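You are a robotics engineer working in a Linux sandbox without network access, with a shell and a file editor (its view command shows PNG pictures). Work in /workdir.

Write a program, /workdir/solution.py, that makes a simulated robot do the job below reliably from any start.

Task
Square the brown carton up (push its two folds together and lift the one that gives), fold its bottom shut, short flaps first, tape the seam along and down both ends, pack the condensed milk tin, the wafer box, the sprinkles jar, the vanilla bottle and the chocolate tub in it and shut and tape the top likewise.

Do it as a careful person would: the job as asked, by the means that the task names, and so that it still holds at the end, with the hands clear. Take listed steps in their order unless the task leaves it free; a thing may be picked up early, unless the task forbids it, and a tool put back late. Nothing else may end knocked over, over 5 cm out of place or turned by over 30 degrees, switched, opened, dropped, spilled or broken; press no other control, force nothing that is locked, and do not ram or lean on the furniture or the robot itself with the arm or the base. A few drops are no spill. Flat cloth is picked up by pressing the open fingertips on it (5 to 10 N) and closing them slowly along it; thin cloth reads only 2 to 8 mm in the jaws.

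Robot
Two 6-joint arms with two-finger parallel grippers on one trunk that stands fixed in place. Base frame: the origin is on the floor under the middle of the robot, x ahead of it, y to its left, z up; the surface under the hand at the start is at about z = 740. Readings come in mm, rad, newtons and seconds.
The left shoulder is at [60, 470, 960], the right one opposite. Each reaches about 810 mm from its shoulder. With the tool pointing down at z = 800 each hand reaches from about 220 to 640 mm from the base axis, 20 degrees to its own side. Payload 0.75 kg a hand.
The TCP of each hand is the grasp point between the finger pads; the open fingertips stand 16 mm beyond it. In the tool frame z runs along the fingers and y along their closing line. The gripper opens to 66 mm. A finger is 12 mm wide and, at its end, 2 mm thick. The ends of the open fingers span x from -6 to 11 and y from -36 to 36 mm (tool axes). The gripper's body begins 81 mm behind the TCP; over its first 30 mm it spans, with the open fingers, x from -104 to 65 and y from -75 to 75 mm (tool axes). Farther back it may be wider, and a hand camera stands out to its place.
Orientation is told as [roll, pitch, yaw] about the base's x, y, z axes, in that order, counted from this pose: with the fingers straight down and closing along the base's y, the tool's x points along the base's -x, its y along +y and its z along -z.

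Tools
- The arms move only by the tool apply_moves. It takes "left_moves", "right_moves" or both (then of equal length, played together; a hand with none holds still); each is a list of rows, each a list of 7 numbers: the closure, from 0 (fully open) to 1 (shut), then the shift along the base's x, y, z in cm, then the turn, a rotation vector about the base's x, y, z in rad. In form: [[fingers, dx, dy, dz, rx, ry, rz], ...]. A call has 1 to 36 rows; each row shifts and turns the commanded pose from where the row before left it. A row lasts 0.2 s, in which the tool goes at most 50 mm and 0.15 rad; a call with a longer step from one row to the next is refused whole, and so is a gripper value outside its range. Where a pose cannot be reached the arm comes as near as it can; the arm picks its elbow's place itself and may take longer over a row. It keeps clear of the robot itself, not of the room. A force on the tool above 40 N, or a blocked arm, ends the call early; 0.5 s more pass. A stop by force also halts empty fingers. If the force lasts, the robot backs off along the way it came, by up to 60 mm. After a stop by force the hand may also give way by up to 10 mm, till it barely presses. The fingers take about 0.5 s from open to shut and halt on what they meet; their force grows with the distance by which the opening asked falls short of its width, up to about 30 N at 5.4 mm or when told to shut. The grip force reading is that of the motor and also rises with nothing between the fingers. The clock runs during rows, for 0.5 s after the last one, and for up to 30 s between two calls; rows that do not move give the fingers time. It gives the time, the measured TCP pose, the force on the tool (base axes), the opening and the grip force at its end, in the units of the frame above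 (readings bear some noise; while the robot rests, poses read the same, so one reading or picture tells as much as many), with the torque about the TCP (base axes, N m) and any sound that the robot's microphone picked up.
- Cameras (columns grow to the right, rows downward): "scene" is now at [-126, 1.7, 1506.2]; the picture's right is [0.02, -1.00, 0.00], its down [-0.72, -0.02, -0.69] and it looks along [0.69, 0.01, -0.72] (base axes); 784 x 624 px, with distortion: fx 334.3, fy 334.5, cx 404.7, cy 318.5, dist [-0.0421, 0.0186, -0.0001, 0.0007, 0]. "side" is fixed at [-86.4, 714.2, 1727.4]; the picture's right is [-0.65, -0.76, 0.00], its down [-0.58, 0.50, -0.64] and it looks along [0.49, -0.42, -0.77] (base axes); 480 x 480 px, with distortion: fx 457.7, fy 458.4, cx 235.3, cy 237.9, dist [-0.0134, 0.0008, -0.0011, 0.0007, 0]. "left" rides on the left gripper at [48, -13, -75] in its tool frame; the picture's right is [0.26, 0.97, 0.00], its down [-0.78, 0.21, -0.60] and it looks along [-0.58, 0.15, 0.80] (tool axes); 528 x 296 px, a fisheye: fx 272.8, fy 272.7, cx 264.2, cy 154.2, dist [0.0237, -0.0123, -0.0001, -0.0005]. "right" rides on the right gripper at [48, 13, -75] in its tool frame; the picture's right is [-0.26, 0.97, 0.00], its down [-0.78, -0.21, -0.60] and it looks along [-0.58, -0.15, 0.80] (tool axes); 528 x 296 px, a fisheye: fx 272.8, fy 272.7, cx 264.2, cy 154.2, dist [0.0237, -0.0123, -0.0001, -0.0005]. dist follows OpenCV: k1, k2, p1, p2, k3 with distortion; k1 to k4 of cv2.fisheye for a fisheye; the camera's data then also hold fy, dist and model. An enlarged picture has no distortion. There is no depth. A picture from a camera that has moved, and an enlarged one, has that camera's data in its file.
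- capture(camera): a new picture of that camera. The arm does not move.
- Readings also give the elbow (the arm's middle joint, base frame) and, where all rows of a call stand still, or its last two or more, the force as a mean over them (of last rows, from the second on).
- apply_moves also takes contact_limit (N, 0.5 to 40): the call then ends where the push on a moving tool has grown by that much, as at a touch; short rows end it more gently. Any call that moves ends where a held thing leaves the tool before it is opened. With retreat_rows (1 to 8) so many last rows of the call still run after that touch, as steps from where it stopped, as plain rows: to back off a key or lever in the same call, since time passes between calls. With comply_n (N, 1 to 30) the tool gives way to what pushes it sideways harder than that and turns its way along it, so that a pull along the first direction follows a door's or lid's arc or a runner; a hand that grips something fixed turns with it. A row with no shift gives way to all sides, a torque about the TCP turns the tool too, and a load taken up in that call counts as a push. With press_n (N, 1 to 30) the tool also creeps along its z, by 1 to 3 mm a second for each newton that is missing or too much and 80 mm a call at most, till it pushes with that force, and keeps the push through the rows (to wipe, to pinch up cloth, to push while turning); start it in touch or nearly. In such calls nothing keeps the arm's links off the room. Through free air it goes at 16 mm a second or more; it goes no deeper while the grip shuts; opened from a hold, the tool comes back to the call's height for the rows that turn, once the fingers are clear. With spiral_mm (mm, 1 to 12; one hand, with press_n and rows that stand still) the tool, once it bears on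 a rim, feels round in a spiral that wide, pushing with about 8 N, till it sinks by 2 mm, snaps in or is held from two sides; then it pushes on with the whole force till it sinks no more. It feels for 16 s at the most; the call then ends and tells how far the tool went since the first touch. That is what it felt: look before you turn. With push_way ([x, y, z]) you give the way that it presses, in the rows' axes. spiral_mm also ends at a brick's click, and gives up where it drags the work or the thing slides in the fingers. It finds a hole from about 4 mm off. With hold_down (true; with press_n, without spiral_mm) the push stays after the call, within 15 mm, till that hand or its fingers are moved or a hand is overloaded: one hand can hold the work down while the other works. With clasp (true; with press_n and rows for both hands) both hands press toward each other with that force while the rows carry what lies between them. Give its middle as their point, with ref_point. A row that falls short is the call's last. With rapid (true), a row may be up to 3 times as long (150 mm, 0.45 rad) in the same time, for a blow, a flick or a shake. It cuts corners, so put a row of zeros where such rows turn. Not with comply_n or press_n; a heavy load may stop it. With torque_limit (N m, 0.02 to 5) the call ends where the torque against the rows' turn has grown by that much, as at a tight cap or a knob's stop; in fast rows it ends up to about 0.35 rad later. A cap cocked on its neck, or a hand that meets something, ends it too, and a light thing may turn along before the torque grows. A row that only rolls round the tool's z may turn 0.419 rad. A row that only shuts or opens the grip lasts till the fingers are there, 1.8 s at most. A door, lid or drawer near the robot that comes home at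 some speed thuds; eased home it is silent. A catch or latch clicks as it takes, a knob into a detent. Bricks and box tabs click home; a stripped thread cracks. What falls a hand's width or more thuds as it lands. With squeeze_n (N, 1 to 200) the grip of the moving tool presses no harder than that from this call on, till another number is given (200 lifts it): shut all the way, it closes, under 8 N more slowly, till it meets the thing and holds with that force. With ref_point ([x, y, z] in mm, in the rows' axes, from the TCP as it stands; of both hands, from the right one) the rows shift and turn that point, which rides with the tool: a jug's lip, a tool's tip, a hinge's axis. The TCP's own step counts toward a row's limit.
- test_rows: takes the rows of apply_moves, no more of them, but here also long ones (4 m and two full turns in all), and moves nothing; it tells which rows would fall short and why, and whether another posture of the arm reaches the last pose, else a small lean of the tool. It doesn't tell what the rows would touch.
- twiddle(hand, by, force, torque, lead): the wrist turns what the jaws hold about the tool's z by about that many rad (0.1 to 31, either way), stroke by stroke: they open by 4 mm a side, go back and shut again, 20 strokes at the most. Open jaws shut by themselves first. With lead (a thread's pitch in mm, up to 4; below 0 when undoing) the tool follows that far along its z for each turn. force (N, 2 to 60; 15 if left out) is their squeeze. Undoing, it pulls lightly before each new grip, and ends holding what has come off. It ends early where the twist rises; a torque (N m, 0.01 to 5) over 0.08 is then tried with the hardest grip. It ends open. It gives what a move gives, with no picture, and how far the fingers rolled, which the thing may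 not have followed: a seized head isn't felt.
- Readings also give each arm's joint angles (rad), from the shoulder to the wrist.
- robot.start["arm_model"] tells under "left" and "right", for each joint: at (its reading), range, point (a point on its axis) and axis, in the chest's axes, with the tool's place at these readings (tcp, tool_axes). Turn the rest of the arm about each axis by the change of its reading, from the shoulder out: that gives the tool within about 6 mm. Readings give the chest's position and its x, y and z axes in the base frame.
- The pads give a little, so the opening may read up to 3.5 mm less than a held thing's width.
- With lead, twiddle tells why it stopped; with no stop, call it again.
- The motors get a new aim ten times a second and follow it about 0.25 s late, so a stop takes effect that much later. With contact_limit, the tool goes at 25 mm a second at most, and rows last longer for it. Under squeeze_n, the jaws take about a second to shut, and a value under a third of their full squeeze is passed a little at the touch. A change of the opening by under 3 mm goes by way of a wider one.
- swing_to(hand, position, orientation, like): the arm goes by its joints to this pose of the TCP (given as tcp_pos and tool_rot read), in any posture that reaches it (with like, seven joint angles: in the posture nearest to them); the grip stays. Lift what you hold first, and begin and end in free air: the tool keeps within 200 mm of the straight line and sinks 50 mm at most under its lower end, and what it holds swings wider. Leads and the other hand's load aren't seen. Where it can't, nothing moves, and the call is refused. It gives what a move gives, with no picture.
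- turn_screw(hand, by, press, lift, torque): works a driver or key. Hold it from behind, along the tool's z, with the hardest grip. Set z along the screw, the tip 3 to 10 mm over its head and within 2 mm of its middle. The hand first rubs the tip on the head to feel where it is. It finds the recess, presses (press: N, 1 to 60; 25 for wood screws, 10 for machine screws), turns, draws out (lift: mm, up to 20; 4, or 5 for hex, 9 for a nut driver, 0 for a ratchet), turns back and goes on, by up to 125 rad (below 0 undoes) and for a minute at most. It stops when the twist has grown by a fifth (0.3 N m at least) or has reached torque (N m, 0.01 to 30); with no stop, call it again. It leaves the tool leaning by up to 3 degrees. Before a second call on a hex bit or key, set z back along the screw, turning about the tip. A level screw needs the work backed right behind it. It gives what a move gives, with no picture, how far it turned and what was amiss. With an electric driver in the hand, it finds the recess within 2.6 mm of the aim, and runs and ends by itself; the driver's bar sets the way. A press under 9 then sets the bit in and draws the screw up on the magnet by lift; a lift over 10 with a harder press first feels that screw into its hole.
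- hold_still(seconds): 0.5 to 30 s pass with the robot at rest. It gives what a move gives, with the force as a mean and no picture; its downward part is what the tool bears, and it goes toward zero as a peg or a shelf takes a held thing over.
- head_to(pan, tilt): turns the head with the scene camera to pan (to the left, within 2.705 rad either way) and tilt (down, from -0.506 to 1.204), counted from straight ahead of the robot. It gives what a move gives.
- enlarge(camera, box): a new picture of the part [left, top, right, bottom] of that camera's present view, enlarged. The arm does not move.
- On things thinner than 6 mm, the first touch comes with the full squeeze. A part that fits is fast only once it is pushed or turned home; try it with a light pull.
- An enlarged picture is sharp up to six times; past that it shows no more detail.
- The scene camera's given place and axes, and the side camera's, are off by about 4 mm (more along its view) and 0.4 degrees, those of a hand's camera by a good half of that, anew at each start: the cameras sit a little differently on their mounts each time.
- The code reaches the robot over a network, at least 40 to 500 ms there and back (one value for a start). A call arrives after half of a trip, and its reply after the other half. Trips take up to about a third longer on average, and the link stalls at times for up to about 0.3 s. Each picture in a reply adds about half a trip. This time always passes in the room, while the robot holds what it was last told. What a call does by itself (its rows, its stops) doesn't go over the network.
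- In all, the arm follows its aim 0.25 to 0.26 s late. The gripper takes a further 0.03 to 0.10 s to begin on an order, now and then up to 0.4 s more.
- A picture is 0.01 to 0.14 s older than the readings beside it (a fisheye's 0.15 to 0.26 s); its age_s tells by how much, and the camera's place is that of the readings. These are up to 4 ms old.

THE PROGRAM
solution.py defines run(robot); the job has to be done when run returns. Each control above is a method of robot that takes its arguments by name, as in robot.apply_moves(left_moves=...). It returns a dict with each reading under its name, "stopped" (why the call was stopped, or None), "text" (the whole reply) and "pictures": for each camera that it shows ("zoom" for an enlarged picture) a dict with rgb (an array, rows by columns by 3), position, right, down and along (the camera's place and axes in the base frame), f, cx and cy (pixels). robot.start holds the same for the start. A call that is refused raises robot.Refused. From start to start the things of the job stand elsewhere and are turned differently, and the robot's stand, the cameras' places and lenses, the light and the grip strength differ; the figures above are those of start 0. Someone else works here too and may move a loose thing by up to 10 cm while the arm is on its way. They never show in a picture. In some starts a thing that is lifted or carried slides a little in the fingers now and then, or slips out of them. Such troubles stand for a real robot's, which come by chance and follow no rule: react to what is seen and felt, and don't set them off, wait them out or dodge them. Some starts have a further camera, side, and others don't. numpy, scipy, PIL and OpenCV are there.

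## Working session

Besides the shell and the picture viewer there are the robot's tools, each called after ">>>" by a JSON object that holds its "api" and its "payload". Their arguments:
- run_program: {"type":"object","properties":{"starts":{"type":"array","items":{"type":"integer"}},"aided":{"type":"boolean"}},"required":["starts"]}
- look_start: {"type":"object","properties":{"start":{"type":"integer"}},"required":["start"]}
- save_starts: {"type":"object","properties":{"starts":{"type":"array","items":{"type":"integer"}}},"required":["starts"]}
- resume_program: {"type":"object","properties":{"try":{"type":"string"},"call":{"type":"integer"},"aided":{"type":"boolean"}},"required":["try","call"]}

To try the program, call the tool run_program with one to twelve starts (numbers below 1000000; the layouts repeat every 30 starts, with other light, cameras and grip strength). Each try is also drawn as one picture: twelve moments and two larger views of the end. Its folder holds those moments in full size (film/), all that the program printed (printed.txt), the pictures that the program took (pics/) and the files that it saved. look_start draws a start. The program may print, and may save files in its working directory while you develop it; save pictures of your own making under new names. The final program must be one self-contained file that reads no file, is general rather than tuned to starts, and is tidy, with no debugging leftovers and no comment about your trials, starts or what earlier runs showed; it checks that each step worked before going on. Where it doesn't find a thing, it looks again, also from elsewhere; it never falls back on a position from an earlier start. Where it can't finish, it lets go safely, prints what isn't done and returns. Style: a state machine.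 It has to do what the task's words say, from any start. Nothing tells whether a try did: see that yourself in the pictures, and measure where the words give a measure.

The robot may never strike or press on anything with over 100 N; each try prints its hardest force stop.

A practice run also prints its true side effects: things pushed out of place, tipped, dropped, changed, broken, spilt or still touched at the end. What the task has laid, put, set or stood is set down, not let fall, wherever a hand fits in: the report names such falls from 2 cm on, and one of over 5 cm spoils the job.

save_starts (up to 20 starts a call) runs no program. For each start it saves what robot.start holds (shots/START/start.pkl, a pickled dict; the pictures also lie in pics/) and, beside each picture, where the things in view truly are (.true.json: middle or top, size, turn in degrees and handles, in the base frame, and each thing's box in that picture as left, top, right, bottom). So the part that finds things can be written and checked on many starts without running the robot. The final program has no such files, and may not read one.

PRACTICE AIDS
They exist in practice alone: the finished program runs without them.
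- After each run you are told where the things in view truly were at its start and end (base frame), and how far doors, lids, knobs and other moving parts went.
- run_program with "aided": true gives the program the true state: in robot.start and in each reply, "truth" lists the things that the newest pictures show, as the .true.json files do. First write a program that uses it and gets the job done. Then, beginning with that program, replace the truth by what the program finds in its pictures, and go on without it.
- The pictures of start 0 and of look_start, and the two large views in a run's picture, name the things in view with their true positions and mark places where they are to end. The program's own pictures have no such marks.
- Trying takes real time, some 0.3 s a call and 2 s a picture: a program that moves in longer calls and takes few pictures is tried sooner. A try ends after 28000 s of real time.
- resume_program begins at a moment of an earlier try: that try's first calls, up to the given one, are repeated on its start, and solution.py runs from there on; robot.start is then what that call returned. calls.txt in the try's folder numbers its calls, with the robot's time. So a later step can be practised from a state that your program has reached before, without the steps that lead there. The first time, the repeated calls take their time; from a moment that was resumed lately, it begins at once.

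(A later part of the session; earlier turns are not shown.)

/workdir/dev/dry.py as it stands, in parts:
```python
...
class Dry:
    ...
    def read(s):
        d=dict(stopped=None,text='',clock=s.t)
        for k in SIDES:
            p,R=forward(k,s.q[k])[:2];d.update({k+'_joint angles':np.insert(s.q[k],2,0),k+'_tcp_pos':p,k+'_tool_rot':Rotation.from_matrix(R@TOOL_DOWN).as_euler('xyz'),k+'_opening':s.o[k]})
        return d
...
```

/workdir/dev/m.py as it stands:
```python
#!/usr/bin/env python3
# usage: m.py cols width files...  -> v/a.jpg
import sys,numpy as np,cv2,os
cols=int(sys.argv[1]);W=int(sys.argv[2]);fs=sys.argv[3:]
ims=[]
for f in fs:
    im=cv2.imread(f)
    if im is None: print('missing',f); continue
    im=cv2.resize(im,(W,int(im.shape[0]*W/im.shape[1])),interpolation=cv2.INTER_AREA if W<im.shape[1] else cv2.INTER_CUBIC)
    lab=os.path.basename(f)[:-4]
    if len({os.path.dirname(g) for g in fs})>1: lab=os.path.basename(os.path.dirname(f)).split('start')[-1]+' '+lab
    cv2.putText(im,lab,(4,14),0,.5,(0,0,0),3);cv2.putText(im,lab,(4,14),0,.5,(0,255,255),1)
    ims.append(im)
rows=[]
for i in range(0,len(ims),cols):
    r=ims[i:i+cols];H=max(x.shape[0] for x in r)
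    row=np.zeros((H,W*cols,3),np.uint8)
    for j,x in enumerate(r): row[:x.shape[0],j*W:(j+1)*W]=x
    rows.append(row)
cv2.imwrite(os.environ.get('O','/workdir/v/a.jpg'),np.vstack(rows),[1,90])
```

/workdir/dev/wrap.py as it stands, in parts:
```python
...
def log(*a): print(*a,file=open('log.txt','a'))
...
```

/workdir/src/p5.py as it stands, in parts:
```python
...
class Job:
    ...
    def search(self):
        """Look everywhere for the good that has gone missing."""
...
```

>>> {"api": "run_program", "payload": {"starts": [56,57,58,30,32,38,43,45], "aided": true}}

```text
start 56: the program ran to its end; ended at 1218 s after 547 calls; force stops 0; side effects: none; picture: runs/074_start56/film.png
truly, at the start (base frame, mm): brown carton middle [389.0, -117.0, 742.0], turned -92.0 degrees; condensed milk tin middle [354.0, 75.0, 773.0], turned -131.0 degrees; brown carton inside top [340.0, -115.0, 818.0], turned -92.0 degrees; wafer box middle [570.0, -42.0, 780.0], turned 98.0 degrees; sprinkles jar middle [464.0, 86.0, 777.0], turned 4.0 degrees; vanilla bottle middle [242.0, 50.0, 781.0], turned 171.0 degrees; chocolate tub middle [562.0, 214.0, 767.0], turned -82.0 degrees; brown carton back wall middle [383.0, -267.0, 751.0], turned to 178.0 degrees (shut 90.0, open 0.0); brown carton left wall middle [390.0, -92.0, 748.0], turned to 2.0 degrees (shut 90.0, open 0.0); brown carton back bottom flap middle [289.0, -263.0, 751.0], turned to 0.0 degrees (shut 90.0, open 0.0); brown carton front bottom flap middle [295.0, -113.0, 742.0], turned to 0.0 degrees (shut 90.0, open 0.0); brown carton left bottom flap middle [300.0, -89.0, 748.0], turned to 0.0 degrees (shut 90.0, open 0.0); brown carton back top flap middle [477.0, -271.0, 751.0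], turned to 0.0 degrees (shut 90.0, open 0.0); brown carton front top flap middle [483.0, -121.0, 742.0], turned to 0.0 degrees (shut 90.0, open 0.0); brown carton left top flap middle [480.0, -96.0, 748.0], turned to 0.0 degrees (shut 90.0, open 0.0); coil spring middle [373.0, 226.0, 762.0], turned -90.0 degrees
truly, at the end (base frame, mm): brown carton middle [461.0, -117.0, 797.0], turned -48.0 degrees; condensed milk tin middle [353.0, -175.0, 780.0], turned 165.0 degrees; brown carton inside top [404.0, -169.0, 748.0], turned -48.0 degrees; wafer box middle [413.0, -227.0, 787.0], turned -144.0 degrees; sprinkles jar middle [460.0, -173.0, 785.0], turned 159.0 degrees; vanilla bottle middle [358.0, -122.0, 788.0], turned 124.0 degrees; chocolate tub middle [402.0, -128.0, 774.0], turned -120.0 degrees; crank paddle middle [410.0, 306.0, 800.0], turned 0.0 degrees; push pop lid middle [261.0, -586.0, 749.0], turned -90.0 degrees; yellow pudding basin middle [415.0, 460.0, 776.0], turned -90.0 degrees; push pop lid middle [348.0, -586.0, 749.0], turned -90.0 degrees; avocado cube middle [282.0, 314.0, 756.0], turned -96.0 degrees; push pop tube middle [269.0, -672.0, 777.0], turned -90.0 degrees; push pop tube middle [351.0, -672.0, 777.0], turned -90.0 degrees; blue tasting dish middle [282.0, 285.0, 744.0], turned -90.0 degrees; green tape gun middle [430.0, -442.0, 769.0], turned 6.0 degrees
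truly, parts that move: brown carton back wall turns from 90 (shut) to 0 (open) degrees: 178 at the start, 86.1 to 178 on the way, 92.6 at the end; brown carton left wall turns from 90 (shut) to 0 (open) degrees: 2 at the start, 2 to 93.9 on the way, 87.4 at the end; brown carton back bottom flap turns from 90 (shut) to 0 (open) degrees: 0 at the start, -10.2 to 90.4 on the way, 90 at the end; brown carton front bottom flap turns from 90 (shut) to 0 (open) degrees: 0 at the start, -3.8 to 90.3 on the way, 90 at the end; brown carton left bottom flap turns from 90 (shut) to 0 (open) degrees: 0 at the start, 0 to 94.2 on the way, 89.7 at the end; brown carton back top flap turns from 90 (shut) to 0 (open) degrees: 0 at the start, -61.9 to 90.3 on the way, 90.2 at the end; brown carton front top flap turns from 90 (shut) to 0 (open) degrees: 0 at the start, -59.8 to 90.6 on the way, 90.2 at the end; brown carton left top flap turns from 90 (shut) to 0 (open) degrees: 0 at the start, -61.4 to 103 on the way, 89.9 at the end

start 57: the program ran to its end; ended at 897 s after 444 calls; force stops 0; side effects: none; picture: runs/074_start57/film.png
truly, at the start (base frame, mm): brown carton middle [366.0, -85.0, 742.0], turned -86.0 degrees; condensed milk tin middle [302.0, 108.0, 773.0], turned 159.0 degrees; brown carton inside top [317.0, -88.0, 818.0], turned -86.0 degrees; wafer box middle [575.0, 130.0, 780.0], turned -47.0 degrees; sprinkles jar middle [384.0, 138.0, 777.0], turned 165.0 degrees; vanilla bottle middle [610.0, 209.0, 781.0], turned -161.0 degrees; chocolate tub middle [486.0, 77.0, 767.0], turned -112.0 degrees; coil spring middle [423.0, 226.0, 762.0], turned -90.0 degrees; crank paddle middle [460.0, 306.0, 800.0], turned 0.0 degrees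; lock knob middle [477.0, 226.0, 761.0], turned -90.0 degrees; avocado wedge middle [332.0, 256.0, 756.0], turned -84.0 degrees; oak peg board middle [450.0, 278.0, 757.0], turned -90.0 degrees; blue tasting dish middle [332.0, 285.0, 744.0], turned -90.0 degrees; avocado cube middle [332.0, 314.0, 756.0], turned -96.0 degrees; brown carton left wall middle [364.0, -60.0, 748.0], turned to 2.0 degrees (shut 90.0, open 0.0); brown carton left top flap middle [454.0, -54.0, 748.0], turned to 0.0 degrees (shut 90.0, open 0.0)
truly, at the end (base frame, mm): brown carton middle [452.0, -117.0, 797.0], turned -48.0 degrees; condensed milk tin middle [345.0, -172.0, 780.0], turned -54.0 degrees; brown carton inside top [395.0, -168.0, 748.0], turned -48.0 degrees; wafer box middle [406.0, -221.0, 787.0], turned -138.0 degrees; sprinkles jar middle [449.0, -173.0, 785.0], turned 161.0 degrees; vanilla bottle middle [350.0, -116.0, 788.0], turned -152.0 degrees; chocolate tub middle [393.0, -124.0, 774.0], turned -89.0 degrees; push pop lid middle [311.0, -586.0, 749.0], turned -90.0 degrees; avocado cube middle [332.0, 314.0, 756.0], turned -96.0 degrees; push pop tube middle [319.0, -672.0, 777.0], turned -90.0 degrees; push pop lid middle [398.0, -586.0, 749.0], turned -90.0 degrees; crank paddle middle [460.0, 306.0, 800.0], turned 0.0 degrees; yellow pudding basin middle [465.0, 460.0, 776.0], turned -90.0 degrees; push pop tube middle [401.0, -672.0, 777.0], turned -90.0 degrees; blue tasting dish middle [332.0, 285.0, 744.0], turned -90.0 degrees; avocado wedge middle [332.0, 256.0, 756.0], turned -84.0 degrees
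truly, parts that move: brown carton left wall turns from 90 (shut) to 0 (open) degrees: 2 at the start, 2 to 94.2 on the way, 87.4 at the end; brown carton left top flap turns from 90 (shut) to 0 (open) degrees: 0 at the start, -61.6 to 102.4 on the way, 90 at the end; brown carton left bottom flap turns from 90 (shut) to 0 (open) degrees: 0 at the start, 0 to 95 on the way, 89.7 at the end; brown carton front bottom flap turns from 90 (shut) to 0 (open) degrees: 0 at the start, -3.7 to 90.3 on the way, 90 at the end; brown carton back bottom flap turns from 90 (shut) to 0 (open) degrees: 0 at the start, -10.1 to 90.3 on the way, 90 at the end; brown carton right bottom flap turns from 90 (shut) to 0 (open) degrees: -0 at the start, -0 to 92.7 on the way, 89.7 at the end; brown carton back wall turns from 90 (shut) to 0 (open) degrees: 178 at the start, 85.8 to 178 on the way, 92.6 at the end; brown carton front top flap turns from 90 (shut) to 0 (open) degrees: 0 at the start, -61.2 to 90.6 on the way, 90.3 at the end

start 58: the program ran to its end; ended at 402 s after 218 calls; force stops 0; side effects: none; picture: runs/074_start58/film.png
truly, at the start (base frame, mm): condensed milk tin middle [307.0, 57.0, 773.0], turned 31.0 degrees; brown carton inside top [398.0, -140.0, 818.0], turned -105.0 degrees; wafer box middle [557.0, 153.0, 780.0], turned 106.0 degrees; sprinkles jar middle [418.0, 72.0, 777.0], turned 97.0 degrees; vanilla bottle middle [596.0, 28.0, 781.0], turned -170.0 degrees; chocolate tub middle [511.0, 20.0, 767.0], turned 137.0 degrees; brown carton back bottom flap middle [317.0, -273.0, 751.0], turned to 0.0 degrees (shut 90.0, open 0.0); brown carton back wall middle [407.0, -297.0, 751.0], turned to 178.0 degrees (shut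 90.0, open 0.0); brown carton right bottom flap middle [314.0, -298.0, 744.0], turned to -0.0 degrees (shut 90.0, open 0.0); brown carton right wall middle [401.0, -322.0, 744.0], turned to 2.0 degrees (shut 90.0, open 0.0); brown carton front bottom flap middle [355.0, -128.0, 742.0], turned to 0.0 degrees (shut 90.0, open 0.0); brown carton left bottom flap middle [366.0, -105.0, 748.0], turned to 0.0 degrees (shut 90.0, open 0.0); brown carton left wall middle [453.0, -128.0, 748.0], turned to 2.0 degrees (shut 90.0, open 0.0); brown carton back top flap middle [498.0, -321.0, 751.0], turned to 0.0 degrees (shut 90.0, open 0.0); coil spring middle [423.0, 176.0, 762.0], turned -90.0 degrees; avocado wedge middle [332.0, 206.0, 756.0], turned -84.0 degrees
truly, at the end (base frame, mm): brown carton middle [327.0, -275.0, 871.0], turned -35.0 degrees; condensed milk tin middle [307.0, 62.0, 773.0], turned 30.0 degrees; brown carton inside top [371.0, -212.0, 921.0], turned -35.0 degrees; wafer box middle [388.0, 12.0, 780.0], turned 58.0 degrees; sprinkles jar middle [366.0, 102.0, 777.0], turned 156.0 degrees; vanilla bottle middle [596.0, 28.0, 781.0], turned -170.0 degrees; chocolate tub middle [511.0, 20.0, 767.0], turned 137.0 degrees; avocado wedge middle [332.0, 206.0, 756.0], turned -84.0 degrees; coil spring middle [423.0, 176.0, 762.0], turned -90.0 degrees; blue tasting dish middle [332.0, 235.0, 744.0], turned -90.0 degrees; brown carton left wall middle [290.0, -156.0, 871.0], turned to 87.4 degrees (shut 90.0, open 0.0); lock knob middle [477.0, 176.0, 761.0], turned -90.0 degrees; avocado cube middle [332.0, 264.0, 756.0], turned -96.0 degrees; brown carton left top flap middle [290.0, -155.0, 782.0], turned to -0.9 degrees (shut 90.0, open 0.0); brown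 carton back wall middle [420.0, -153.0, 871.0], turned to 92.6 degrees (shut 90.0, open 0.0); oak peg board middle [450.0, 228.0, 757.0], turned -90.0 degrees
truly, parts that move: brown carton back bottom flap turns from 90 (shut) to 0 (open) degrees: 0 at the start, -10.6 to 55.4 on the way, 24.7 at the end; brown carton back wall turns from 90 (shut) to 0 (open) degrees: 178 at the start, 85.4 to 178 on the way, 92.6 at the end; brown carton right bottom flap turns from 90 (shut) to 0 (open) degrees: -0 at the start, -0.2 to 92.7 on the way, 88.6 at the end; brown carton right wall turns from 90 (shut) to 0 (open) degrees: 2 at the start, 2 to 94.6 on the way, 87.4 at the end; brown carton front bottom flap turns from 90 (shut) to 0 (open) degrees: 0 at the start, -3.8 to 9.5 on the way, -0.2 at the end; brown carton left bottom flap turns from 90 (shut) to 0 (open) degrees: 0 at the start, 0 to 95.1 on the way, 78 at the end; brown carton left wall turns from 90 (shut) to 0 (open) degrees: 2 at the start, 2 to 94.6 on the way, 87.4 at the end; brown carton back top flap turns from 90 (shut) to 0 (open) degrees: 0 at the start, -4.8 to 2 on the way, -1.5 at the end

start 30: the program ran to its end; ended at 1103 s after 553 calls; force stops 0; side effects: none; picture: runs/074_start30/film.png
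truly, at the start (base frame, mm): brown carton middle [493.0, -44.0, 742.0], turned -94.0 degrees; condensed milk tin middle [359.0, 206.0, 773.0], turned -3.0 degrees; brown carton inside top [444.0, -40.0, 818.0], turned -94.0 degrees; wafer box middle [442.0, 154.0, 780.0], turned 74.0 degrees; sprinkles jar middle [618.0, 145.0, 777.0], turned -4.0 degrees; vanilla bottle middle [548.0, 144.0, 781.0], turned 172.0 degrees; chocolate tub middle [643.0, 233.0, 767.0], turned 63.0 degrees; coil spring middle [423.0, 276.0, 762.0], turned -90.0 degrees; avocado wedge middle [332.0, 306.0, 756.0], turned -84.0 degrees; lock knob middle [477.0, 276.0, 761.0], turned -90.0 degrees; crank paddle middle [460.0, 356.0, 800.0], turned 0.0 degrees; brown carton back bottom flap middle [388.0, -186.0, 751.0], turned to 0.0 degrees (shut 90.0, open 0.0); brown carton front bottom flap middle [399.0, -36.0, 742.0], turned to 0.0 degrees (shut 90.0, open 0.0); brown carton left bottom flap middle [405.0, -12.0, 748.0], turned to 0.0 degrees (shut 90.0, open 0.0); blue tasting dish middle [332.0, 335.0, 744.0], turned -90.0 degrees; oak peg board middle [450.0, 328.0, 757.0], turned -90.0 degrees
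truly, at the end (base frame, mm): brown carton middle [454.0, -96.0, 797.0], turned -45.0 degrees; condensed milk tin middle [348.0, -162.0, 780.0], turned 119.0 degrees; brown carton inside top [400.0, -150.0, 748.0], turned -45.0 degrees; wafer box middle [411.0, -206.0, 787.0], turned 45.0 degrees; sprinkles jar middle [457.0, -149.0, 785.0], turned -50.0 degrees; vanilla bottle middle [353.0, -101.0, 788.0], turned -53.0 degrees; chocolate tub middle [396.0, -105.0, 774.0], turned -7.0 degrees; push pop tube middle [319.0, -622.0, 777.0], turned -90.0 degrees; push pop lid middle [311.0, -536.0, 749.0], turned -90.0 degrees; avocado cube middle [332.0, 364.0, 756.0], turned -96.0 degrees; push pop tube middle [401.0, -622.0, 777.0], turned -90.0 degrees; crank paddle middle [460.0, 356.0, 800.0], turned 0.0 degrees; push pop lid middle [398.0, -536.0, 749.0], turned -90.0 degrees; avocado wedge middle [332.0, 306.0, 756.0], turned -84.0 degrees; blue tasting dish middle [332.0, 335.0, 744.0], turned -90.0 degrees; plunger middle [330.0, -740.0, 780.0], turned -90.0 degrees
truly, parts that move: brown carton back bottom flap turns from 90 (shut) to 0 (open) degrees: 0 at the start, -10.3 to 90.3 on the way, 90 at the end; brown carton front bottom flap turns from 90 (shut) to 0 (open) degrees: 0 at the start, -3.8 to 90.3 on the way, 90 at the end; brown carton left bottom flap turns from 90 (shut) to 0 (open) degrees: 0 at the start, 0 to 93 on the way, 89.7 at the end; brown carton right bottom flap turns from 90 (shut) to 0 (open) degrees: -0 at the start, -0 to 92.9 on the way, 89.7 at the end; brown carton back wall turns from 90 (shut) to 0 (open) degrees: 178 at the start, 86.1 to 178 on the way, 92.6 at the end; brown carton left wall turns from 90 (shut)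 to 0 (open) degrees: 2 at the start, 2 to 93.9 on the way, 87.4 at the end; brown carton right wall turns from 90 (shut) to 0 (open) degrees: 2 at the start, 2 to 93.9 on the way, 87.4 at the end; brown carton left top flap turns from 90 (shut) to 0 (open) degrees: 0 at the start, -61.2 to 101.6 on the way, 90 at the end

start 32: the program ran to its end; ended at 1302 s after 577 calls; force stops 0; side effects: none; picture: runs/074_start32/film.png
truly, at the start (base frame, mm): brown carton middle [381.0, -77.0, 742.0], turned -119.0 degrees; condensed milk tin middle [355.0, 120.0, 773.0], turned 112.0 degrees; brown carton inside top [338.0, -53.0, 818.0], turned -119.0 degrees; wafer box middle [512.0, 211.0, 780.0], turned 154.0 degrees; sprinkles jar middle [463.0, 132.0, 777.0], turned -156.0 degrees; vanilla bottle middle [530.0, 5.0, 781.0], turned 55.0 degrees; chocolate tub middle [623.0, 128.0, 767.0], turned 0.0 degrees; brown carton left wall middle [393.0, -55.0, 748.0], turned to 2.0 degrees (shut 90.0, open 0.0); brown carton left bottom flap middle [314.0, -12.0, 748.0], turned to 0.0 degrees (shut 90.0, open 0.0); brown carton front bottom flap middle [299.0, -32.0, 742.0], turned to 0.0 degrees (shut 90.0, open 0.0); brown carton back wall middle [309.0, -208.0, 751.0], turned to 178.0 degrees (shut 90.0, open 0.0); brown carton back bottom flap middle [227.0, -163.0, 751.0], turned to 0.0 degrees (shut 90.0, open 0.0); brown carton left top flap middle [472.0, -98.0, 748.0], turned to 0.0 degrees (shut 90.0, open 0.0); brown carton front top flap middle [463.0, -122.0, 742.0], turned to 0.0 degrees (shut 90.0, open 0.0); brown carton back top flap middle [391.0, -254.0, 751.0], turned to 0.0 degrees (shut 90.0, open 0.0); crank paddle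 middle [410.0, 306.0, 800.0], turned 0.0 degrees
truly, at the end (base frame, mm): brown carton middle [456.0, -115.0, 797.0], turned -48.0 degrees; condensed milk tin middle [345.0, -173.0, 780.0], turned -25.0 degrees; brown carton inside top [399.0, -167.0, 748.0], turned -48.0 degrees; wafer box middle [411.0, -221.0, 787.0], turned -136.0 degrees; sprinkles jar middle [454.0, -173.0, 785.0], turned -178.0 degrees; vanilla bottle middle [352.0, -118.0, 788.0], turned -34.0 degrees; chocolate tub middle [399.0, -123.0, 774.0], turned -57.0 degrees; push pop lid middle [261.0, -586.0, 749.0], turned -90.0 degrees; crank paddle middle [410.0, 306.0, 800.0], turned 0.0 degrees; yellow pudding basin middle [415.0, 460.0, 776.0], turned -90.0 degrees; push pop lid middle [348.0, -586.0, 749.0], turned -90.0 degrees; avocado cube middle [282.0, 314.0, 756.0], turned -96.0 degrees; push pop tube middle [269.0, -672.0, 777.0], turned -90.0 degrees; push pop tube middle [351.0, -672.0, 777.0], turned -90.0 degrees; green tape gun middle [430.0, -455.0, 769.0], turned 8.0 degrees; blue tasting dish middle [282.0, 285.0, 744.0], turned -90.0 degrees
truly, parts that move: brown carton left wall turns from 90 (shut) to 0 (open) degrees: 2 at the start, 2 to 94.1 on the way, 87.4 at the end; brown carton left bottom flap turns from 90 (shut) to 0 (open) degrees: 0 at the start, 0 to 93.7 on the way, 89.7 at the end; brown carton front bottom flap turns from 90 (shut) to 0 (open) degrees: 0 at the start, -3.4 to 90.3 on the way, 90 at the end; brown carton back wall turns from 90 (shut) to 0 (open) degrees: 178 at the start, 85.9 to 178 on the way, 92.6 at the end; brown carton back bottom flap turns from 90 (shut) to 0 (open) degrees: 0 at the start, -11.2 to 90.4 on the way,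 90 at the end; brown carton left top flap turns from 90 (shut) to 0 (open) degrees: 0 at the start, -62.3 to 102.9 on the way, 90 at the end; brown carton front top flap turns from 90 (shut) to 0 (open) degrees: 0 at the start, -60.5 to 90.6 on the way, 90.3 at the end; brown carton back top flap turns from 90 (shut) to 0 (open) degrees: 0 at the start, -62.5 to 90.3 on the way, 90.2 at the end

start 38: the program ran to its end; ended at 1136 s after 505 calls; force stops 0; side effects: none; picture: runs/074_start38/film.png
truly, at the start (base frame, mm): brown carton middle [438.0, -112.0, 742.0], turned -96.0 degrees; condensed milk tin middle [304.0, 96.0, 773.0], turned -144.0 degrees; brown carton inside top [388.0, -107.0, 818.0], turned -96.0 degrees; wafer box middle [575.0, 195.0, 780.0], turned 0.0 degrees; sprinkles jar middle [483.0, 151.0, 777.0], turned -40.0 degrees; vanilla bottle middle [411.0, 142.0, 781.0], turned 134.0 degrees; chocolate tub middle [557.0, 86.0, 767.0], turned -101.0 degrees; brown carton left bottom flap middle [351.0, -78.0, 748.0], turned to 0.0 degrees (shut 90.0, open 0.0); brown carton front bottom flap middle [344.0, -102.0, 742.0], turned to 0.0 degrees (shut 90.0, open 0.0); brown carton back bottom flap middle [329.0, -251.0, 751.0], turned to 0.0 degrees (shut 90.0, open 0.0); brown carton left wall middle [440.0, -87.0, 748.0], turned to 2.0 degrees (shut 90.0, open 0.0); coil spring middle [373.0, 226.0, 762.0], turned -90.0 degrees; brown carton right bottom flap middle [330.0, -277.0, 744.0], turned to -0.0 degrees (shut 90.0, open 0.0); brown carton back wall middle [422.0, -261.0, 751.0], turned to 178.0 degrees (shut 90.0, open 0.0); crank paddle middle [410.0, 306.0, 800.0], turned 0.0 degrees; lock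 knob middle [427.0, 226.0, 761.0], turned -90.0 degrees
truly, at the end (base frame, mm): brown carton middle [457.0, -115.0, 797.0], turned -47.0 degrees; condensed milk tin middle [350.0, -174.0, 780.0], turned -13.0 degrees; brown carton inside top [400.0, -167.0, 748.0], turned -47.0 degrees; wafer box middle [413.0, -223.0, 787.0], turned -138.0 degrees; sprinkles jar middle [459.0, -172.0, 785.0], turned 64.0 degrees; vanilla bottle middle [354.0, -118.0, 788.0], turned 68.0 degrees; chocolate tub middle [401.0, -123.0, 774.0], turned -14.0 degrees; push pop lid middle [261.0, -586.0, 749.0], turned -90.0 degrees; crank paddle middle [410.0, 306.0, 800.0], turned 0.0 degrees; yellow pudding basin middle [415.0, 460.0, 776.0], turned -90.0 degrees; push pop lid middle [348.0, -586.0, 749.0], turned -90.0 degrees; avocado cube middle [282.0, 314.0, 756.0], turned -96.0 degrees; push pop tube middle [269.0, -672.0, 777.0], turned -90.0 degrees; push pop tube middle [351.0, -672.0, 777.0], turned -90.0 degrees; green tape gun middle [420.0, -451.0, 769.0], turned 4.0 degrees; blue tasting dish middle [282.0, 285.0, 744.0], turned -90.0 degrees
truly, parts that move: brown carton left bottom flap turns from 90 (shut) to 0 (open) degrees: 0 at the start, 0 to 92.7 on the way, 89.7 at the end; brown carton front bottom flap turns from 90 (shut) to 0 (open) degrees: 0 at the start, -3.8 to 90.3 on the way, 90 at the end; brown carton back bottom flap turns from 90 (shut) to 0 (open) degrees: 0 at the start, -10.6 to 90.4 on the way, 90 at the end; brown carton left wall turns from 90 (shut) to 0 (open) degrees: 2 at the start, 2 to 94.4 on the way, 87.4 at the end; brown carton right bottom flap turns from 90 (shut) to 0 (open) degrees: -0 at the start, -0 to 92.9 on the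 way, 89.7 at the end; brown carton back wall turns from 90 (shut) to 0 (open) degrees: 178 at the start, 85.6 to 178 on the way, 92.6 at the end; brown carton left top flap turns from 90 (shut) to 0 (open) degrees: 0 at the start, -61.3 to 102.5 on the way, 90 at the end; brown carton front top flap turns from 90 (shut) to 0 (open) degrees: 0 at the start, -60.7 to 90.4 on the way, 90.3 at the end

start 43: the program ran to its end; ended at 1286 s after 623 calls; force stops 0; side effects: none; picture: runs/074_start43/film.png
truly, at the start (base frame, mm): brown carton middle [475.0, -46.0, 742.0], turned -77.0 degrees; condensed milk tin middle [343.0, 208.0, 773.0], turned 87.0 degrees; brown carton inside top [426.0, -57.0, 818.0], turned -77.0 degrees; wafer box middle [644.0, 112.0, 780.0], turned -169.0 degrees; sprinkles jar middle [451.0, 177.0, 777.0], turned -43.0 degrees; vanilla bottle middle [360.0, 104.0, 781.0], turned -21.0 degrees; chocolate tub middle [547.0, 205.0, 767.0], turned -168.0 degrees; brown carton left bottom flap middle [381.0, -41.0, 748.0], turned to 0.0 degrees (shut 90.0, open 0.0); brown carton front bottom flap middle [383.0, -66.0, 742.0], turned to 0.0 degrees (shut 90.0, open 0.0); coil spring middle [423.0, 276.0, 762.0], turned -90.0 degrees; brown carton back bottom flap middle [416.0, -213.0, 751.0], turned to 0.0 degrees (shut 90.0, open 0.0); lock knob middle [477.0, 276.0, 761.0], turned -90.0 degrees; avocado wedge middle [332.0, 306.0, 756.0], turned -84.0 degrees; crank paddle middle [460.0, 356.0, 800.0], turned 0.0 degrees; brown carton left wall middle [469.0, -21.0, 748.0], turned to 2.0 degrees (shut 90.0, open 0.0); oak peg board middle [450.0, 328.0, 757.0], turned -90.0 degrees
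truly, at the end (base frame, mm): brown carton middle [445.0, -73.0, 797.0], turned -48.0 degrees; condensed milk tin middle [336.0, -131.0, 780.0], turned -65.0 degrees; brown carton inside top [388.0, -125.0, 748.0], turned -48.0 degrees; wafer box middle [402.0, -176.0, 787.0], turned 44.0 degrees; sprinkles jar middle [447.0, -131.0, 785.0], turned -30.0 degrees; vanilla bottle middle [341.0, -77.0, 788.0], turned 82.0 degrees; chocolate tub middle [461.0, 161.0, 763.0], turned -33.0 degrees; lock knob middle [477.0, 276.0, 761.0], turned -90.0 degrees; coil spring middle [423.0, 276.0, 762.0], turned -90.0 degrees; oak peg board middle [450.0, 328.0, 757.0], turned -90.0 degrees; crank paddle middle [460.0, 356.0, 800.0], turned 0.0 degrees; avocado wedge middle [332.0, 306.0, 756.0], turned -84.0 degrees; brown carton front top flap middle [469.0, -51.0, 871.0], turned to -61.5 degrees (shut 90.0, open 0.0); blue tasting dish middle [332.0, 335.0, 744.0], turned -90.0 degrees; sieve disc middle [580.0, 360.0, 793.0], turned -90.0 degrees; brown carton left top flap middle [298.0, -29.0, 868.0], turned to -60.8 degrees (shut 90.0, open 0.0)
truly, parts that move: brown carton left bottom flap turns from 90 (shut) to 0 (open) degrees: 0 at the start, 0 to 95.5 on the way, 89.7 at the end; brown carton front bottom flap turns from 90 (shut) to 0 (open) degrees: 0 at the start, -3.8 to 90.3 on the way, 90.1 at the end; brown carton back bottom flap turns from 90 (shut) to 0 (open) degrees: 0 at the start, -10 to 90.4 on the way, 90 at the end; brown carton left wall turns from 90 (shut) to 0 (open) degrees: 2 at the start, 2 to 94.1 on the way, 87.4 at the end; brown carton back wall turns from 90 (shut) to 0 (open) degrees: 178 at the start, 85.9 to 178 on the way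, 92.6 at the end; brown carton left top flap turns from 90 (shut) to 0 (open) degrees: 0 at the start, -60.9 to 0 on the way, -60.8 at the end; brown carton front top flap turns from 90 (shut) to 0 (open) degrees: 0 at the start, -61.5 to 2.3 on the way, -61.5 at the end; brown carton back top flap turns from 90 (shut) to 0 (open) degrees: 0 at the start, -62 to 4.6 on the way, -62 at the end

start 45: the program ran to its end; ended at 911 s after 500 calls; force stops 0; side effects: none; picture: runs/074_start45/film.png
truly, at the start (base frame, mm): brown carton middle [389.0, -147.0, 742.0], turned -89.0 degrees; condensed milk tin middle [464.0, 3.0, 773.0], turned 177.0 degrees; brown carton inside top [339.0, -147.0, 818.0], turned -89.0 degrees; wafer box middle [468.0, 92.0, 780.0], turned 89.0 degrees; sprinkles jar middle [312.0, 128.0, 777.0], turned 81.0 degrees; vanilla bottle middle [383.0, 61.0, 781.0], turned 45.0 degrees; chocolate tub middle [532.0, 10.0, 767.0], turned -4.0 degrees; coil spring middle [423.0, 176.0, 762.0], turned -90.0 degrees; avocado wedge middle [332.0, 206.0, 756.0], turned -84.0 degrees; lock knob middle [477.0, 176.0, 761.0], turned -90.0 degrees; crank paddle middle [460.0, 256.0, 800.0], turned 0.0 degrees; blue tasting dish middle [332.0, 235.0, 744.0], turned -90.0 degrees; avocado cube middle [332.0, 264.0, 756.0], turned -96.0 degrees; brown carton back wall middle [391.0, -297.0, 751.0], turned to 178.0 degrees (shut 90.0, open 0.0); oak peg board middle [450.0, 228.0, 757.0], turned -90.0 degrees; brown carton right wall middle [391.0, -322.0, 744.0], turned to 2.0 degrees (shut 90.0, open 0.0)
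truly, at the end (base frame, mm): brown carton middle [457.0, -118.0, 797.0], turned -48.0 degrees; condensed milk tin middle [349.0, -174.0, 780.0], turned 40.0 degrees; brown carton inside top [400.0, -169.0, 748.0], turned -48.0 degrees; wafer box middle [411.0, -221.0, 787.0], turned 54.0 degrees; vanilla bottle middle [349.0, -117.0, 788.0], turned 51.0 degrees; chocolate tub middle [399.0, -124.0, 774.0], turned 38.0 degrees; push pop lid middle [311.0, -636.0, 749.0], turned -90.0 degrees; yellow pudding basin middle [465.0, 410.0, 776.0], turned -90.0 degrees; avocado cube middle [332.0, 264.0, 756.0], turned -96.0 degrees; push pop lid middle [398.0, -636.0, 749.0], turned -90.0 degrees; push pop tube middle [319.0, -722.0, 777.0], turned -90.0 degrees; crank paddle middle [460.0, 256.0, 800.0], turned 0.0 degrees; green tape gun middle [466.0, -505.0, 769.0], turned -5.0 degrees; blue tasting dish middle [332.0, 235.0, 744.0], turned -90.0 degrees; push pop tube middle [401.0, -722.0, 777.0], turned -90.0 degrees; avocado wedge middle [332.0, 206.0, 756.0], turned -84.0 degrees
truly, parts that move: brown carton back wall turns from 90 (shut) to 0 (open) degrees: 178 at the start, 86.7 to 178 on the way, 92.6 at the end; brown carton right wall turns from 90 (shut) to 0 (open) degrees: 2 at the start, 2 to 93.3 on the way, 87.4 at the end; brown carton back top flap turns from 90 (shut) to 0 (open) degrees: 0 at the start, -60.6 to 90.3 on the way, 90.2 at the end; brown carton back bottom flap turns from 90 (shut) to 0 (open) degrees: 0 at the start, -10.4 to 90.4 on the way, 90 at the end; brown carton right top flap turns from 90 (shut) to 0 (open) degrees: -0 at the start, -57.5 to 101.4 on the way, 90 at the end; brown carton right bottom flap turns from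 90 (shut) to 0 (open) degrees: -0 at the start, -0.2 to 94.4 on the way, 89.7 at the end; brown carton left wall turns from 90 (shut) to 0 (open) degrees: 2 at the start, 2 to 93.3 on the way, 87.4 at the end; brown carton front top flap turns from 90 (shut) to 0 (open) degrees: 0 at the start, -59.5 to 90.6 on the way, 90.3 at the end
```

```bash
cd /workdir; dev/pr 74 'TROUBLE|FAIL|why|FALSE|anyw|finish|right_gun|centre|Trouble|fetch|Blocked|!' | cut -c1-170; dev/pr 74 . 58 | tail -22 | cut -c1-150
```

```text
== 30
 take left condensed milk tin 0 [1.6 0. ] held 0.25 [-3. 2.6] TROUBLE pack laid down condensed milk tin tin@[-107 7 55]t90
 anywhere 0.20 [601.5 37.4 773. ] 0.05 [ 380.7 -186.7 780. ] 0.39 [265. 149.5 767. ] 0.21 [ 449. -147.5 774. ]
 TROUBLE pack the sprinkles jar is not where it was tin[-2 1 0]t180 jar[54 -52 0]t0
 anywhere 0.62 [338.3 29.7 777.5] 0.00 [ 0. 0. 784.5] 0.22 [403.5 32.5 762. ] 0.13 [ 442.5 -156. 769. ]
54 finish t1102 C[402 -153 797] y-44 th92 f[90 90 90 90] tin[2 -3 0]t180 box[7 2 0]t0 jar[5 2 0]t0
== 32
 look16 0.41 [2 0 0 0] [0 0 18 1] !
 look22 0.45 [1 -1 1 -1] [-10 0 0 0] !
 look40 0.48 [2 0 0 -1] [0 0 27 -1] !
 look44 0.33 [2 -1 0 -1] [0 0 -25 -5] !
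54 finish t1301 C[401 -169 797] y-47 th92 f[90 90 90 90]
== 38
 take right condensed milk tin 15 [0.3 0.3] held 0.00 [-299.6 -100.7] why the commanded pose is now the measured one
 TROUBLE pack stopped in row 1 (right hand): the held thing left the tool; the commanded pose is now the measured tin@[9 5 26]t0
 anywhere 0.47 [295. 101.3 773. ] 0.00 [ 0. 0. 780.] 0.31 [296. 102. 767.] 0.14 [ 293.5 -142. 774. ]
 take left sprinkles jar 0 [0.6 0.3] held 0.22 [4.6 1.3] TROUBLE pack laid down sprinkles jar jar@[-58 77 62]t90
 anywhere 0.07 [256.9 40.4 777.5] 0.00 [ 0. 0. 784.5] 0.40 [274. 24. 762.] 0.14 [ 439. -166. 769.]
 look36 0.38 [1 0 0 -1] [-31 2 0 0] !
50 finish t1135 C[402 -168 797] y-47 th92 f[90 90 90 90]
== 43
 take left chocolate tub 0 [1.4 0.7] held 0.28 [-1.4 -0.3] TROUBLE pack laid down chocolate tub tub@[81 -9 48]t89
 anywhere 0.04 [285.9 125.4 767. ] 0.00 [ 0. 0. 774.] 0.35 [289. 121.5 763. ] 0.14 [ 485. -135.5 770. ]
== 45
 look7 0.32 [-2 -2 0 6] [0 0 0 0] !
 look15 0.42 [1 0 0 0] [0 0 23 0] !
 look37 0.43 [1 0 0 0] [0 0 26 2] !
46 finish t910 C[403 -172 797] y-48 th93 f[90 90 90 90] tin[4 2 0]t0 box[6 2 0]t0 jar[5 2 0]t0 bottle[4 1 0]t0
== 56
 look9 0.31 [0 -3 0 8] [0 0 0 0] !
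 look17 0.40 [1 -1 0 0] [0 0 20 -1] !
 look38 0.39 [2 0 0 -1] [-22 4 0 -1] !
 look40 0.44 [1 0 0 -1] [0 0 21 1] !
49 finish t1218 C[406 -170 797] y-48 th92 f[90 90 90 90] tin[4 1 0]t0 box[4 1 0]t0 bottle[4 1 0]t0
== 57
43 finish t896 C[397 -170 797] y-48 th92 f[90 90 90 90] tin[4 5 0]t0 box[6 4 0]t0 jar[5 4 0]t0 bottle[5 3 0]t0 tub[4 4 0]t0
== 58
 look16 0.11 [26 32 0 0] [2 1 58 -10] !
 TROUBLE fold_long_flaps the carton is not as expected jar[-4 1 0]t0
 look18 0.41 [1 0 0 0] [-56 1 0 -2] !
 take left wafer box 5 [2. 0.3] held 0.26 [-3.6 0.3]16 fetch t310 C[374 -214 871] y-35 th87 f[78 90 25 -2] box[-7 -1 0]t0 jar[-4 1 0]t0
 TROUBLE spread an arm cannot follow its stroke box[-7 -1 0]t0 jar[-4 1 0]t0
 look19 0.42 [0 -1 1 0] [-56 1 0 0] !
 look20 0.40 [1 0 0 0] [-56 -1 0 -2] !
 take left condensed milk tin 0 [0.6 1.6] held 0.25 [5.3 1.4]20 fetch t370 C[374 -214 871] y-35 th87 f[78 88 25 -2] box[-7 -1 0]t0 jar[-4 1 0]t0
 TROUBLE spread an arm cannot follow its stroke box[-7 -1 0]t0 jar[-4 1 0]t0
 look21 0.42 [0 0 0 0] [-53 1 0 0] !
 look22 0.36 [1 -1 1 0] [-56 1 0 -2] !
 take left condensed milk tin 0 [-2. 2.3] held 0.26 [3.9 0.6]24 fetch t401 C[374 -214 871] y-35 th87 f[78 90 18 -2] box[-7 -1 0]t0 jar[-4 1 0]t0
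FAIL spread n.py", line 2471, in run
 raise Trouble('an arm cannot follow its stroke')
<run_path>.Trouble: an arm cannot follow its stroke
17 spread t310 C[374 -214 871] y-35 th87 f[78 90 25 -2] box[-7 -1 0]t0 jar[-4 1 0]t0
 look19 0.42 [0 -1 1 0] [-56 1 0 0] !
 look20 0.40 [1 0 0 0] [-56 -1 0 -2] !
18 recover t318 C[374 -214 871] y-35 th87 f[78 89 25 0] box[-7 -1 0]t0 jar[-4 1 0]t0
19 raise_flaps t318 C[374 -214 871] y-35 th87 f[78 89 25 0] box[-7 -1 0]t0 jar[-4 1 0]t0
 take left condensed milk tin 0 [0.6 1.6] held 0.25 [5.3 1.4]20 fetch t370 C[374 -214 871] y-35 th87 f[78 88 25 -2] box[-7 -1 0]t0 jar[-4 1 0]t0
 TROUBLE spread an arm cannot follow its stroke box[-7 -1 0]t0 jar[-4 1 0]t0
21 spread t370 C[374 -214 871] y-35 th87 f[78 88 25 -2] box[-7 -1 0]t0 jar[-4 1 0]t0
 look21 0.42 [0 0 0 0] [-53 1 0 0] !
 look22 0.36 [1 -1 1 0] [-56 1 0 -2] !
22 recover t378 C[374 -214 871] y-35 th87 f[78 89 18 0] box[-7 -1 0]t0 jar[-4 1 0]t0
23 raise_flaps t378 C[374 -214 871] y-35 th87 f[78 89 18 0] box[-7 -1 0]t0 jar[-4 1 0]t0
 take left condensed milk tin 0 [-2. 2.3] held 0.26 [3.9 0.6]24 fetch t401 C[374 -214 871] y-35 th87 f[78 90 18 -2] box[-7 -1 0]t0 jar[-4 1 0]t0
FAIL spread n.py", line 2471, in run
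 try: state=state()
 ~~~~~^^
 File "solution.py", line 2042, in spread
 self.begin_both(strokes, 1)
 ~~~~~~~~~~~~~~~^^^^^^^^^^^^
 File "solution.py", line 1622, in begin_both
 raise Trouble('an arm cannot follow its stroke')
<run_path>.Trouble: an arm cannot follow its stroke
```

```bash
cd /workdir; grep -E 'fold_(short|long)' runs/074_start58/log.txt | cut -c1-130 | sed 's/jar.*//' ; dev/pr 74 . 43 | sed -n '/laid down/,$p' | cut -c1-150 | head -24; python3 dev/m.py 2 600 runs/074_start58/a00_trouble.jpg runs/074_start43/a00_trouble.jpg
```

```text
234 fold_short_flaps r:e[2 -3 1] o66 C[401 -169 871] y-47 th87 f[48 72 -1 -1] 
236 fold_short_flaps l:e[-1 -3 -1] o66 C[402 -169 871] y-47 th87 f[48 72 -1 -1] 
237 fold_short_flaps l:e[-2 -1 -2] o66 r:e[4 -1 0] o66 C[402 -169 871] y-47 th87 f[48 72 -1 -1] 
239 fold_short_flaps l:e[2 -2 12] o66 r:e[3 -1 1] o66 C[403 -170 871] y-47 th87 f[75 72 -2 -2] 
241 fold_short_flaps r:e[5 0 11] o66 C[402 -169 871] y-47 th87 f[93 92 -2 -3] 
243 fold_short_flaps l:e[0 -2 0] o66 C[402 -169 871] y-47 th87 f[93 93 -2 -3] 
246 fold_long_flaps l:e[-1 -2 -1] o66 C[402 -169 871] y-47 th87 f[93 93 -2 -3] 
248 fold_long_flaps l:e[0 -2 3] o66 C[402 -170 871] y-47 th87 f[93 93 -2 -3] 
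251 fold_long_flaps l:e[18 7 17] o66 C[391 -180 871] y-47 th87 f[93 93 55 10] 
252 fold_long_flaps l:e[22 10 16] o66 C[391 -180 871] y-47 th87 f[93 93 55 10] 
254 fold_long_flaps r:e[1 0 0] o66 C[374 -214 871] y-35 th87 f[78 89 25 0] 
 take left chocolate tub 0 [1.4 0.7] held 0.28 [-1.4 -0.3] TROUBLE pack laid down chocolate tub tub@[81 -9 48]t89
33 pack t838 tub@[81 -9 48]t89
34 recover t849 C[391 -129 797] y-47 th93 f[-65 -60 30 -62] tub[-261 -81 -4]t89
 anywhere 0.04 [285.9 125.4 767. ] 0.00 [ 0. 0. 774.] 0.35 [289. 121.5 763. ] 0.14 [ 485. -135.5 770. ]
35 search t849 C[391 -129 797] y-47 th93 f[-65 -60 30 -62] tub[0 2 0]t89
36 spread t876 C[390 -127 797] y-48 th93 f[-61 -58 -62 -62] tub[0 2 0]t89
37 spread t876 C[390 -127 797] y-48 th93 f[-61 -58 -62 -62] tub[0 2 0]t89
 take left chocolate tub 79 [ 1. -0.5]38 pack t919 tub[-3 -1 0]t89
 take left chocolate tub 90 [-1. 1.]39 pack t952 tub[-3 2 0]t89
 take left chocolate tub 90 [-1.5 3.5]40 pack t986 tub[-2 -1 0]t89
 take left chocolate tub 90 [0. 1.]41 pack t1019 tub[0 -2 0]t89
 take left chocolate tub 90 [2. 0.]42 pack t1052 tub[-4 0 0]t89
 at_hand 38 [2 2 0] [4 0 0]
 take left chocolate tub 90 [-2. 2.5]43 pack t1086 tub[-4 0 0]t89
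 at_hand 39 [3 1 0] [4 0 0]
 take left chocolate tub 90 [-1. 1.5]44 pack t1119 tub[-3 -1 0]t89
 at_hand 40 [3 2 0] [3 1 0]
 take left chocolate tub 90 [-0.5 1. ]45 pack t1152 tub[-3 -2 0]t89
 take left chocolate tub 90 [-1. 0.]46 pack t1185 tub[-3 -2 0]t89
 at_hand 42 [3 2 0] [3 2 0]
 take left chocolate tub 90 [-0.5 0. ]47 pack t1218 tub[-3 -2 0]t89
 take left chocolate tub 90 [-1. 0.]48 pack t1252 tub[-4 -2 0]t89
 take left chocolate tub 90 [-1.5 -0.5]49 pack t1286 tub[-4 -2 0]t89
```

View /workdir/v/a.jpg

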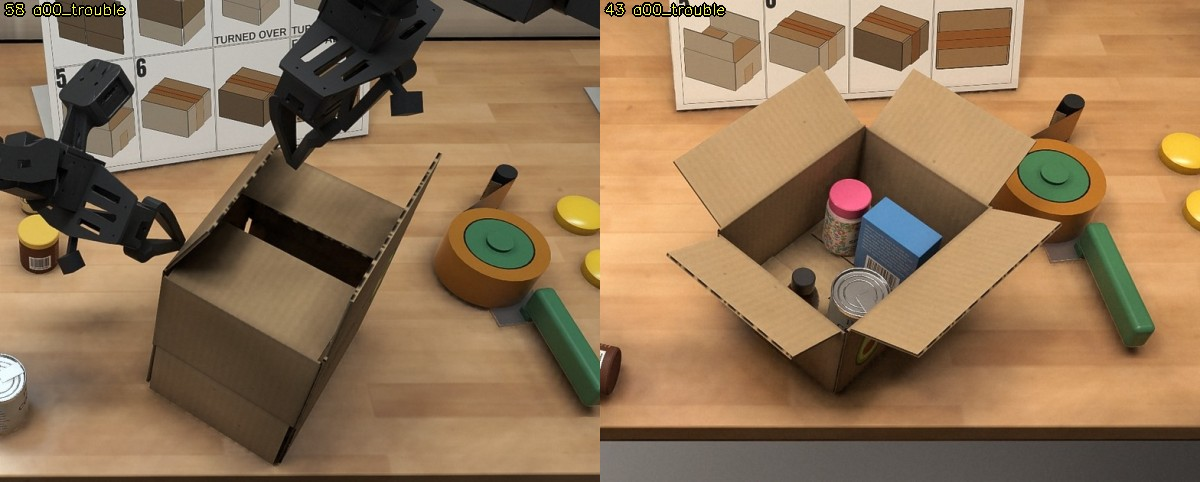

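```bash
cd /workdir && cat > dev/t1.py <<'E'
import glob,re,numpy as np
for d in sorted(glob.glob('runs/07[1234]_*')):
    L=open(d+'/log.txt').read().split('\n');o=[]
    C=lambda l:np.array(re.search(r'C\[(.*?)\]',l).group(1).split(),int)
    for k,l in enumerate(L):
        if 'fold_long' in l and 'fold_short' in L[k-1]:
            j=next(j for j in range(k,k+20) if ' r:e' in L[j])
            e=lambda l:re.search(r':e(\[.*?\])',l).group(1)
            try: o.append(f"R{e(L[k-2])} {re.search(r'f.(\S+ \S+)',L[k-1][20:]).group(1)} d{(C(L[j-2])-C(l))[:2]} L{e(L[j-2])} {L[j-2].split('f[')[1].split(']')[0].split()[2:]}".replace("'",''))
            except Exception as x: o.append('?')
    print(d[6:8],d.split('start')[1],re.sub(' +',' ',' | '.join(o)))
E
python3 dev/t1.py; dev/pr 74 . 58 | head -16 | cut -c1-120
```

```text
71 1 R[3 -2 10] 94 94 d[-5 -5] L[6 0 10] [76, 3] | R[2 0 3] 102 101 d[0 0] L[2 -1 5] [84, -15]
71 18 R[8 -4 13] 89 93 d[ 0 -1] L[4 0 7] [81, -2] | R[4 -2 3] 101 101 d[0 0] L[5 -2 9] [79, -14]
71 21 R[7 -3 11] 92 94 d[-1 -1] L[3 1 8] [79, -2] | R[3 -1 3] 101 101 d[0 0] L[3 0 6] [83, -15]
71 23 R[7 -2 13] 91 93 d[-1 -1] L[3 -1 9] [81, -2]
71 29 R[5 0 11] 94 93 d[-3 -3] L[5 1 9] [77, 1] | R[3 -1 2] 101 102 d[0 0] L[4 0 7] [82, -14]
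71 4 R[5 -3 10] 94 94 d[-9 -8] L[12 4 14] [65, 8] | R[1 -3 3] 100 101 d[0 0] L[3 0 6] [84, -15]
71 9 R[7 -3 12] 91 93 d[ 0 -1] L[4 0 10] [79, -2] | R[3 -2 3] 102 102 d[0 0] L[3 0 6] [84, -14]
72 10 R[4 1 12] 93 93 d[-2 -2] L[3 0 7] [80, 0]
72 11 R[6 0 11] 93 93 d[-3 -3] L[5 1 8] [79, 0] | R[3 -2 1] 102 103 d[0 0] L[3 1 6] [83, -15]
72 12 R[6 0 13] 93 92 d[-4 -4] L[6 2 9] [77, 2]
72 23 R[6 -2 13] 91 92 d[-1 0] L[3 -1 8] [81, -2]
72 3 R[4 -1 10] 93 93 d[-1 -1] L[4 0 7] [81, -1] | R[2 -1 1] 102 102 d[0 0] L[4 0 4] [85, -15]
72 5 R[7 -3 11] 92 94 d[-1 -1] L[4 0 9] [78, -2]
72 6 R[4 0 12] 93 93 d[-9 -8] L[14 6 17] [60, 8]
72 7 R[5 -1 12] 92 92 d[-1 -1] L[3 1 7] [81, -1] | R[3 -2 3] 101 101 d[ 0 -1] L[2 -1 3] [86, -13]
73 14 
73 16 R[8 -4 15] 88 92 d[-1 -1] L[3 -1 8] [80, -1]
73 17 R[7 -3 12] 91 92 d[0 0] L[5 1 8] [80, -2] | R[3 -4 4] 100 100 d[0 0] L[5 -3 10] [78, -13]
73 19 R[7 -2 12] 91 92 d[0 0] L[4 0 9] [80, -3] | R[3 -2 3] 102 101 d[0 0] L[6 -2 12] [77, -15]
73 20 R[5 -1 11] 91 94 d[-1 0] L[5 0 9] [78, -2]
73 22 R[5 0 12] 93 93 d[-9 -8] L[14 4 16] [63, 8] | R[4 -1 3] 101 101 d[0 0] L[2 0 4] [86, -13]
73 24 R[5 0 12] 93 93 d[-5 -5] L[5 0 8] [79, 3] | R[3 -1 3] 101 101 d[-1 0] L[2 0 4] [87, -15]
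73 25 R[5 0 12] 93 93 d[-7 -6] L[8 1 8] [77, 4] | R[4 0 3] 101 100 d[ 0 -1] L[2 0 5] [85, -14]
74 30 R[6 -3 12] 91 93 d[-1 -1] L[4 0 8] [80, -3] | R[3 -3 4] 100 101 d[0 0] L[3 0 5] [84, -13]
74 32 R[4 0 12] 93 93 d[-7 -6] L[5 1 8] [76, 5] | R[2 -1 3] 101 101 d[0 0] L[2 1 5] [84, -15]
74 38 R[8 -2 13] 91 92 d[-1 -1] L[4 0 8] [80, -2] | R[3 -1 3] 101 101 d[0 0] L[2 -1 5] [84, -13]
74 43 R[4 0 12] 92 92 d[-1 0] L[3 -1 7] [82, -2]
74 45 R[6 -1 11] 92 94 d[-1 -1] L[4 0 8] [80, -3] | R[3 -1 4] 100 100 d[0 0] L[2 -1 6] [83, -15]
74 56 R[6 -2 11] 92 94 d[-1 0] L[4 1 7] [81, -2] | R[3 -1 2] 102 101 d[-1 0] L[3 -1 5] [83, -14]
74 57 R[6 0 12] 93 93 d[-8 -8] L[14 5 16] [62, 7] | R[3 -2 2] 101 101 d[0 0] L[4 0 6] [83, -14]
74 58 R[5 0 11] 93 93 d[-11 -11] L[18 7 17] [55, 10]
== 58
 survey miss [1 1 1 0 0 0]
0 survey t81 C[424 -224 746] y-107 th2 f[0 0 0 0]
 take left sprinkles jar 0 [0.3 0.7] held 0.22 [1. 3.]1 make_room t120 jar[-4 1 0]t0
2 make_room t124 jar[-4 1 0]t0
3 slide t140 C[442 -240 746] y-95 th2 f[0 0 0 0] jar[-4 1 0]t0
4 slide t140 C[442 -240 746] y-95 th2 f[0 0 0 0] jar[-4 1 0]t0
 z 3.342525868437974 9.044694949548784
 D 320.86381706000276
5 square t153 C[440 -254 746] y-89 th2 f[0 0 0 0] jar[-4 1 0]t0
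6 slide t165 C[439 -239 746] y-95 th2 f[0 0 0 0] jar[-4 1 0]t0
7 slide t165 C[439 -239 746] y-95 th2 f[0 0 0 0] jar[-4 1 0]t0
 z 4.527418533421951 7.088554382060238
 D 352.9886827159419
 D 337.57309992115677
8 square t188 C[446 -225 790] y-98 th38 f[1 0 0 0] jar[-4 1 0]t0
```

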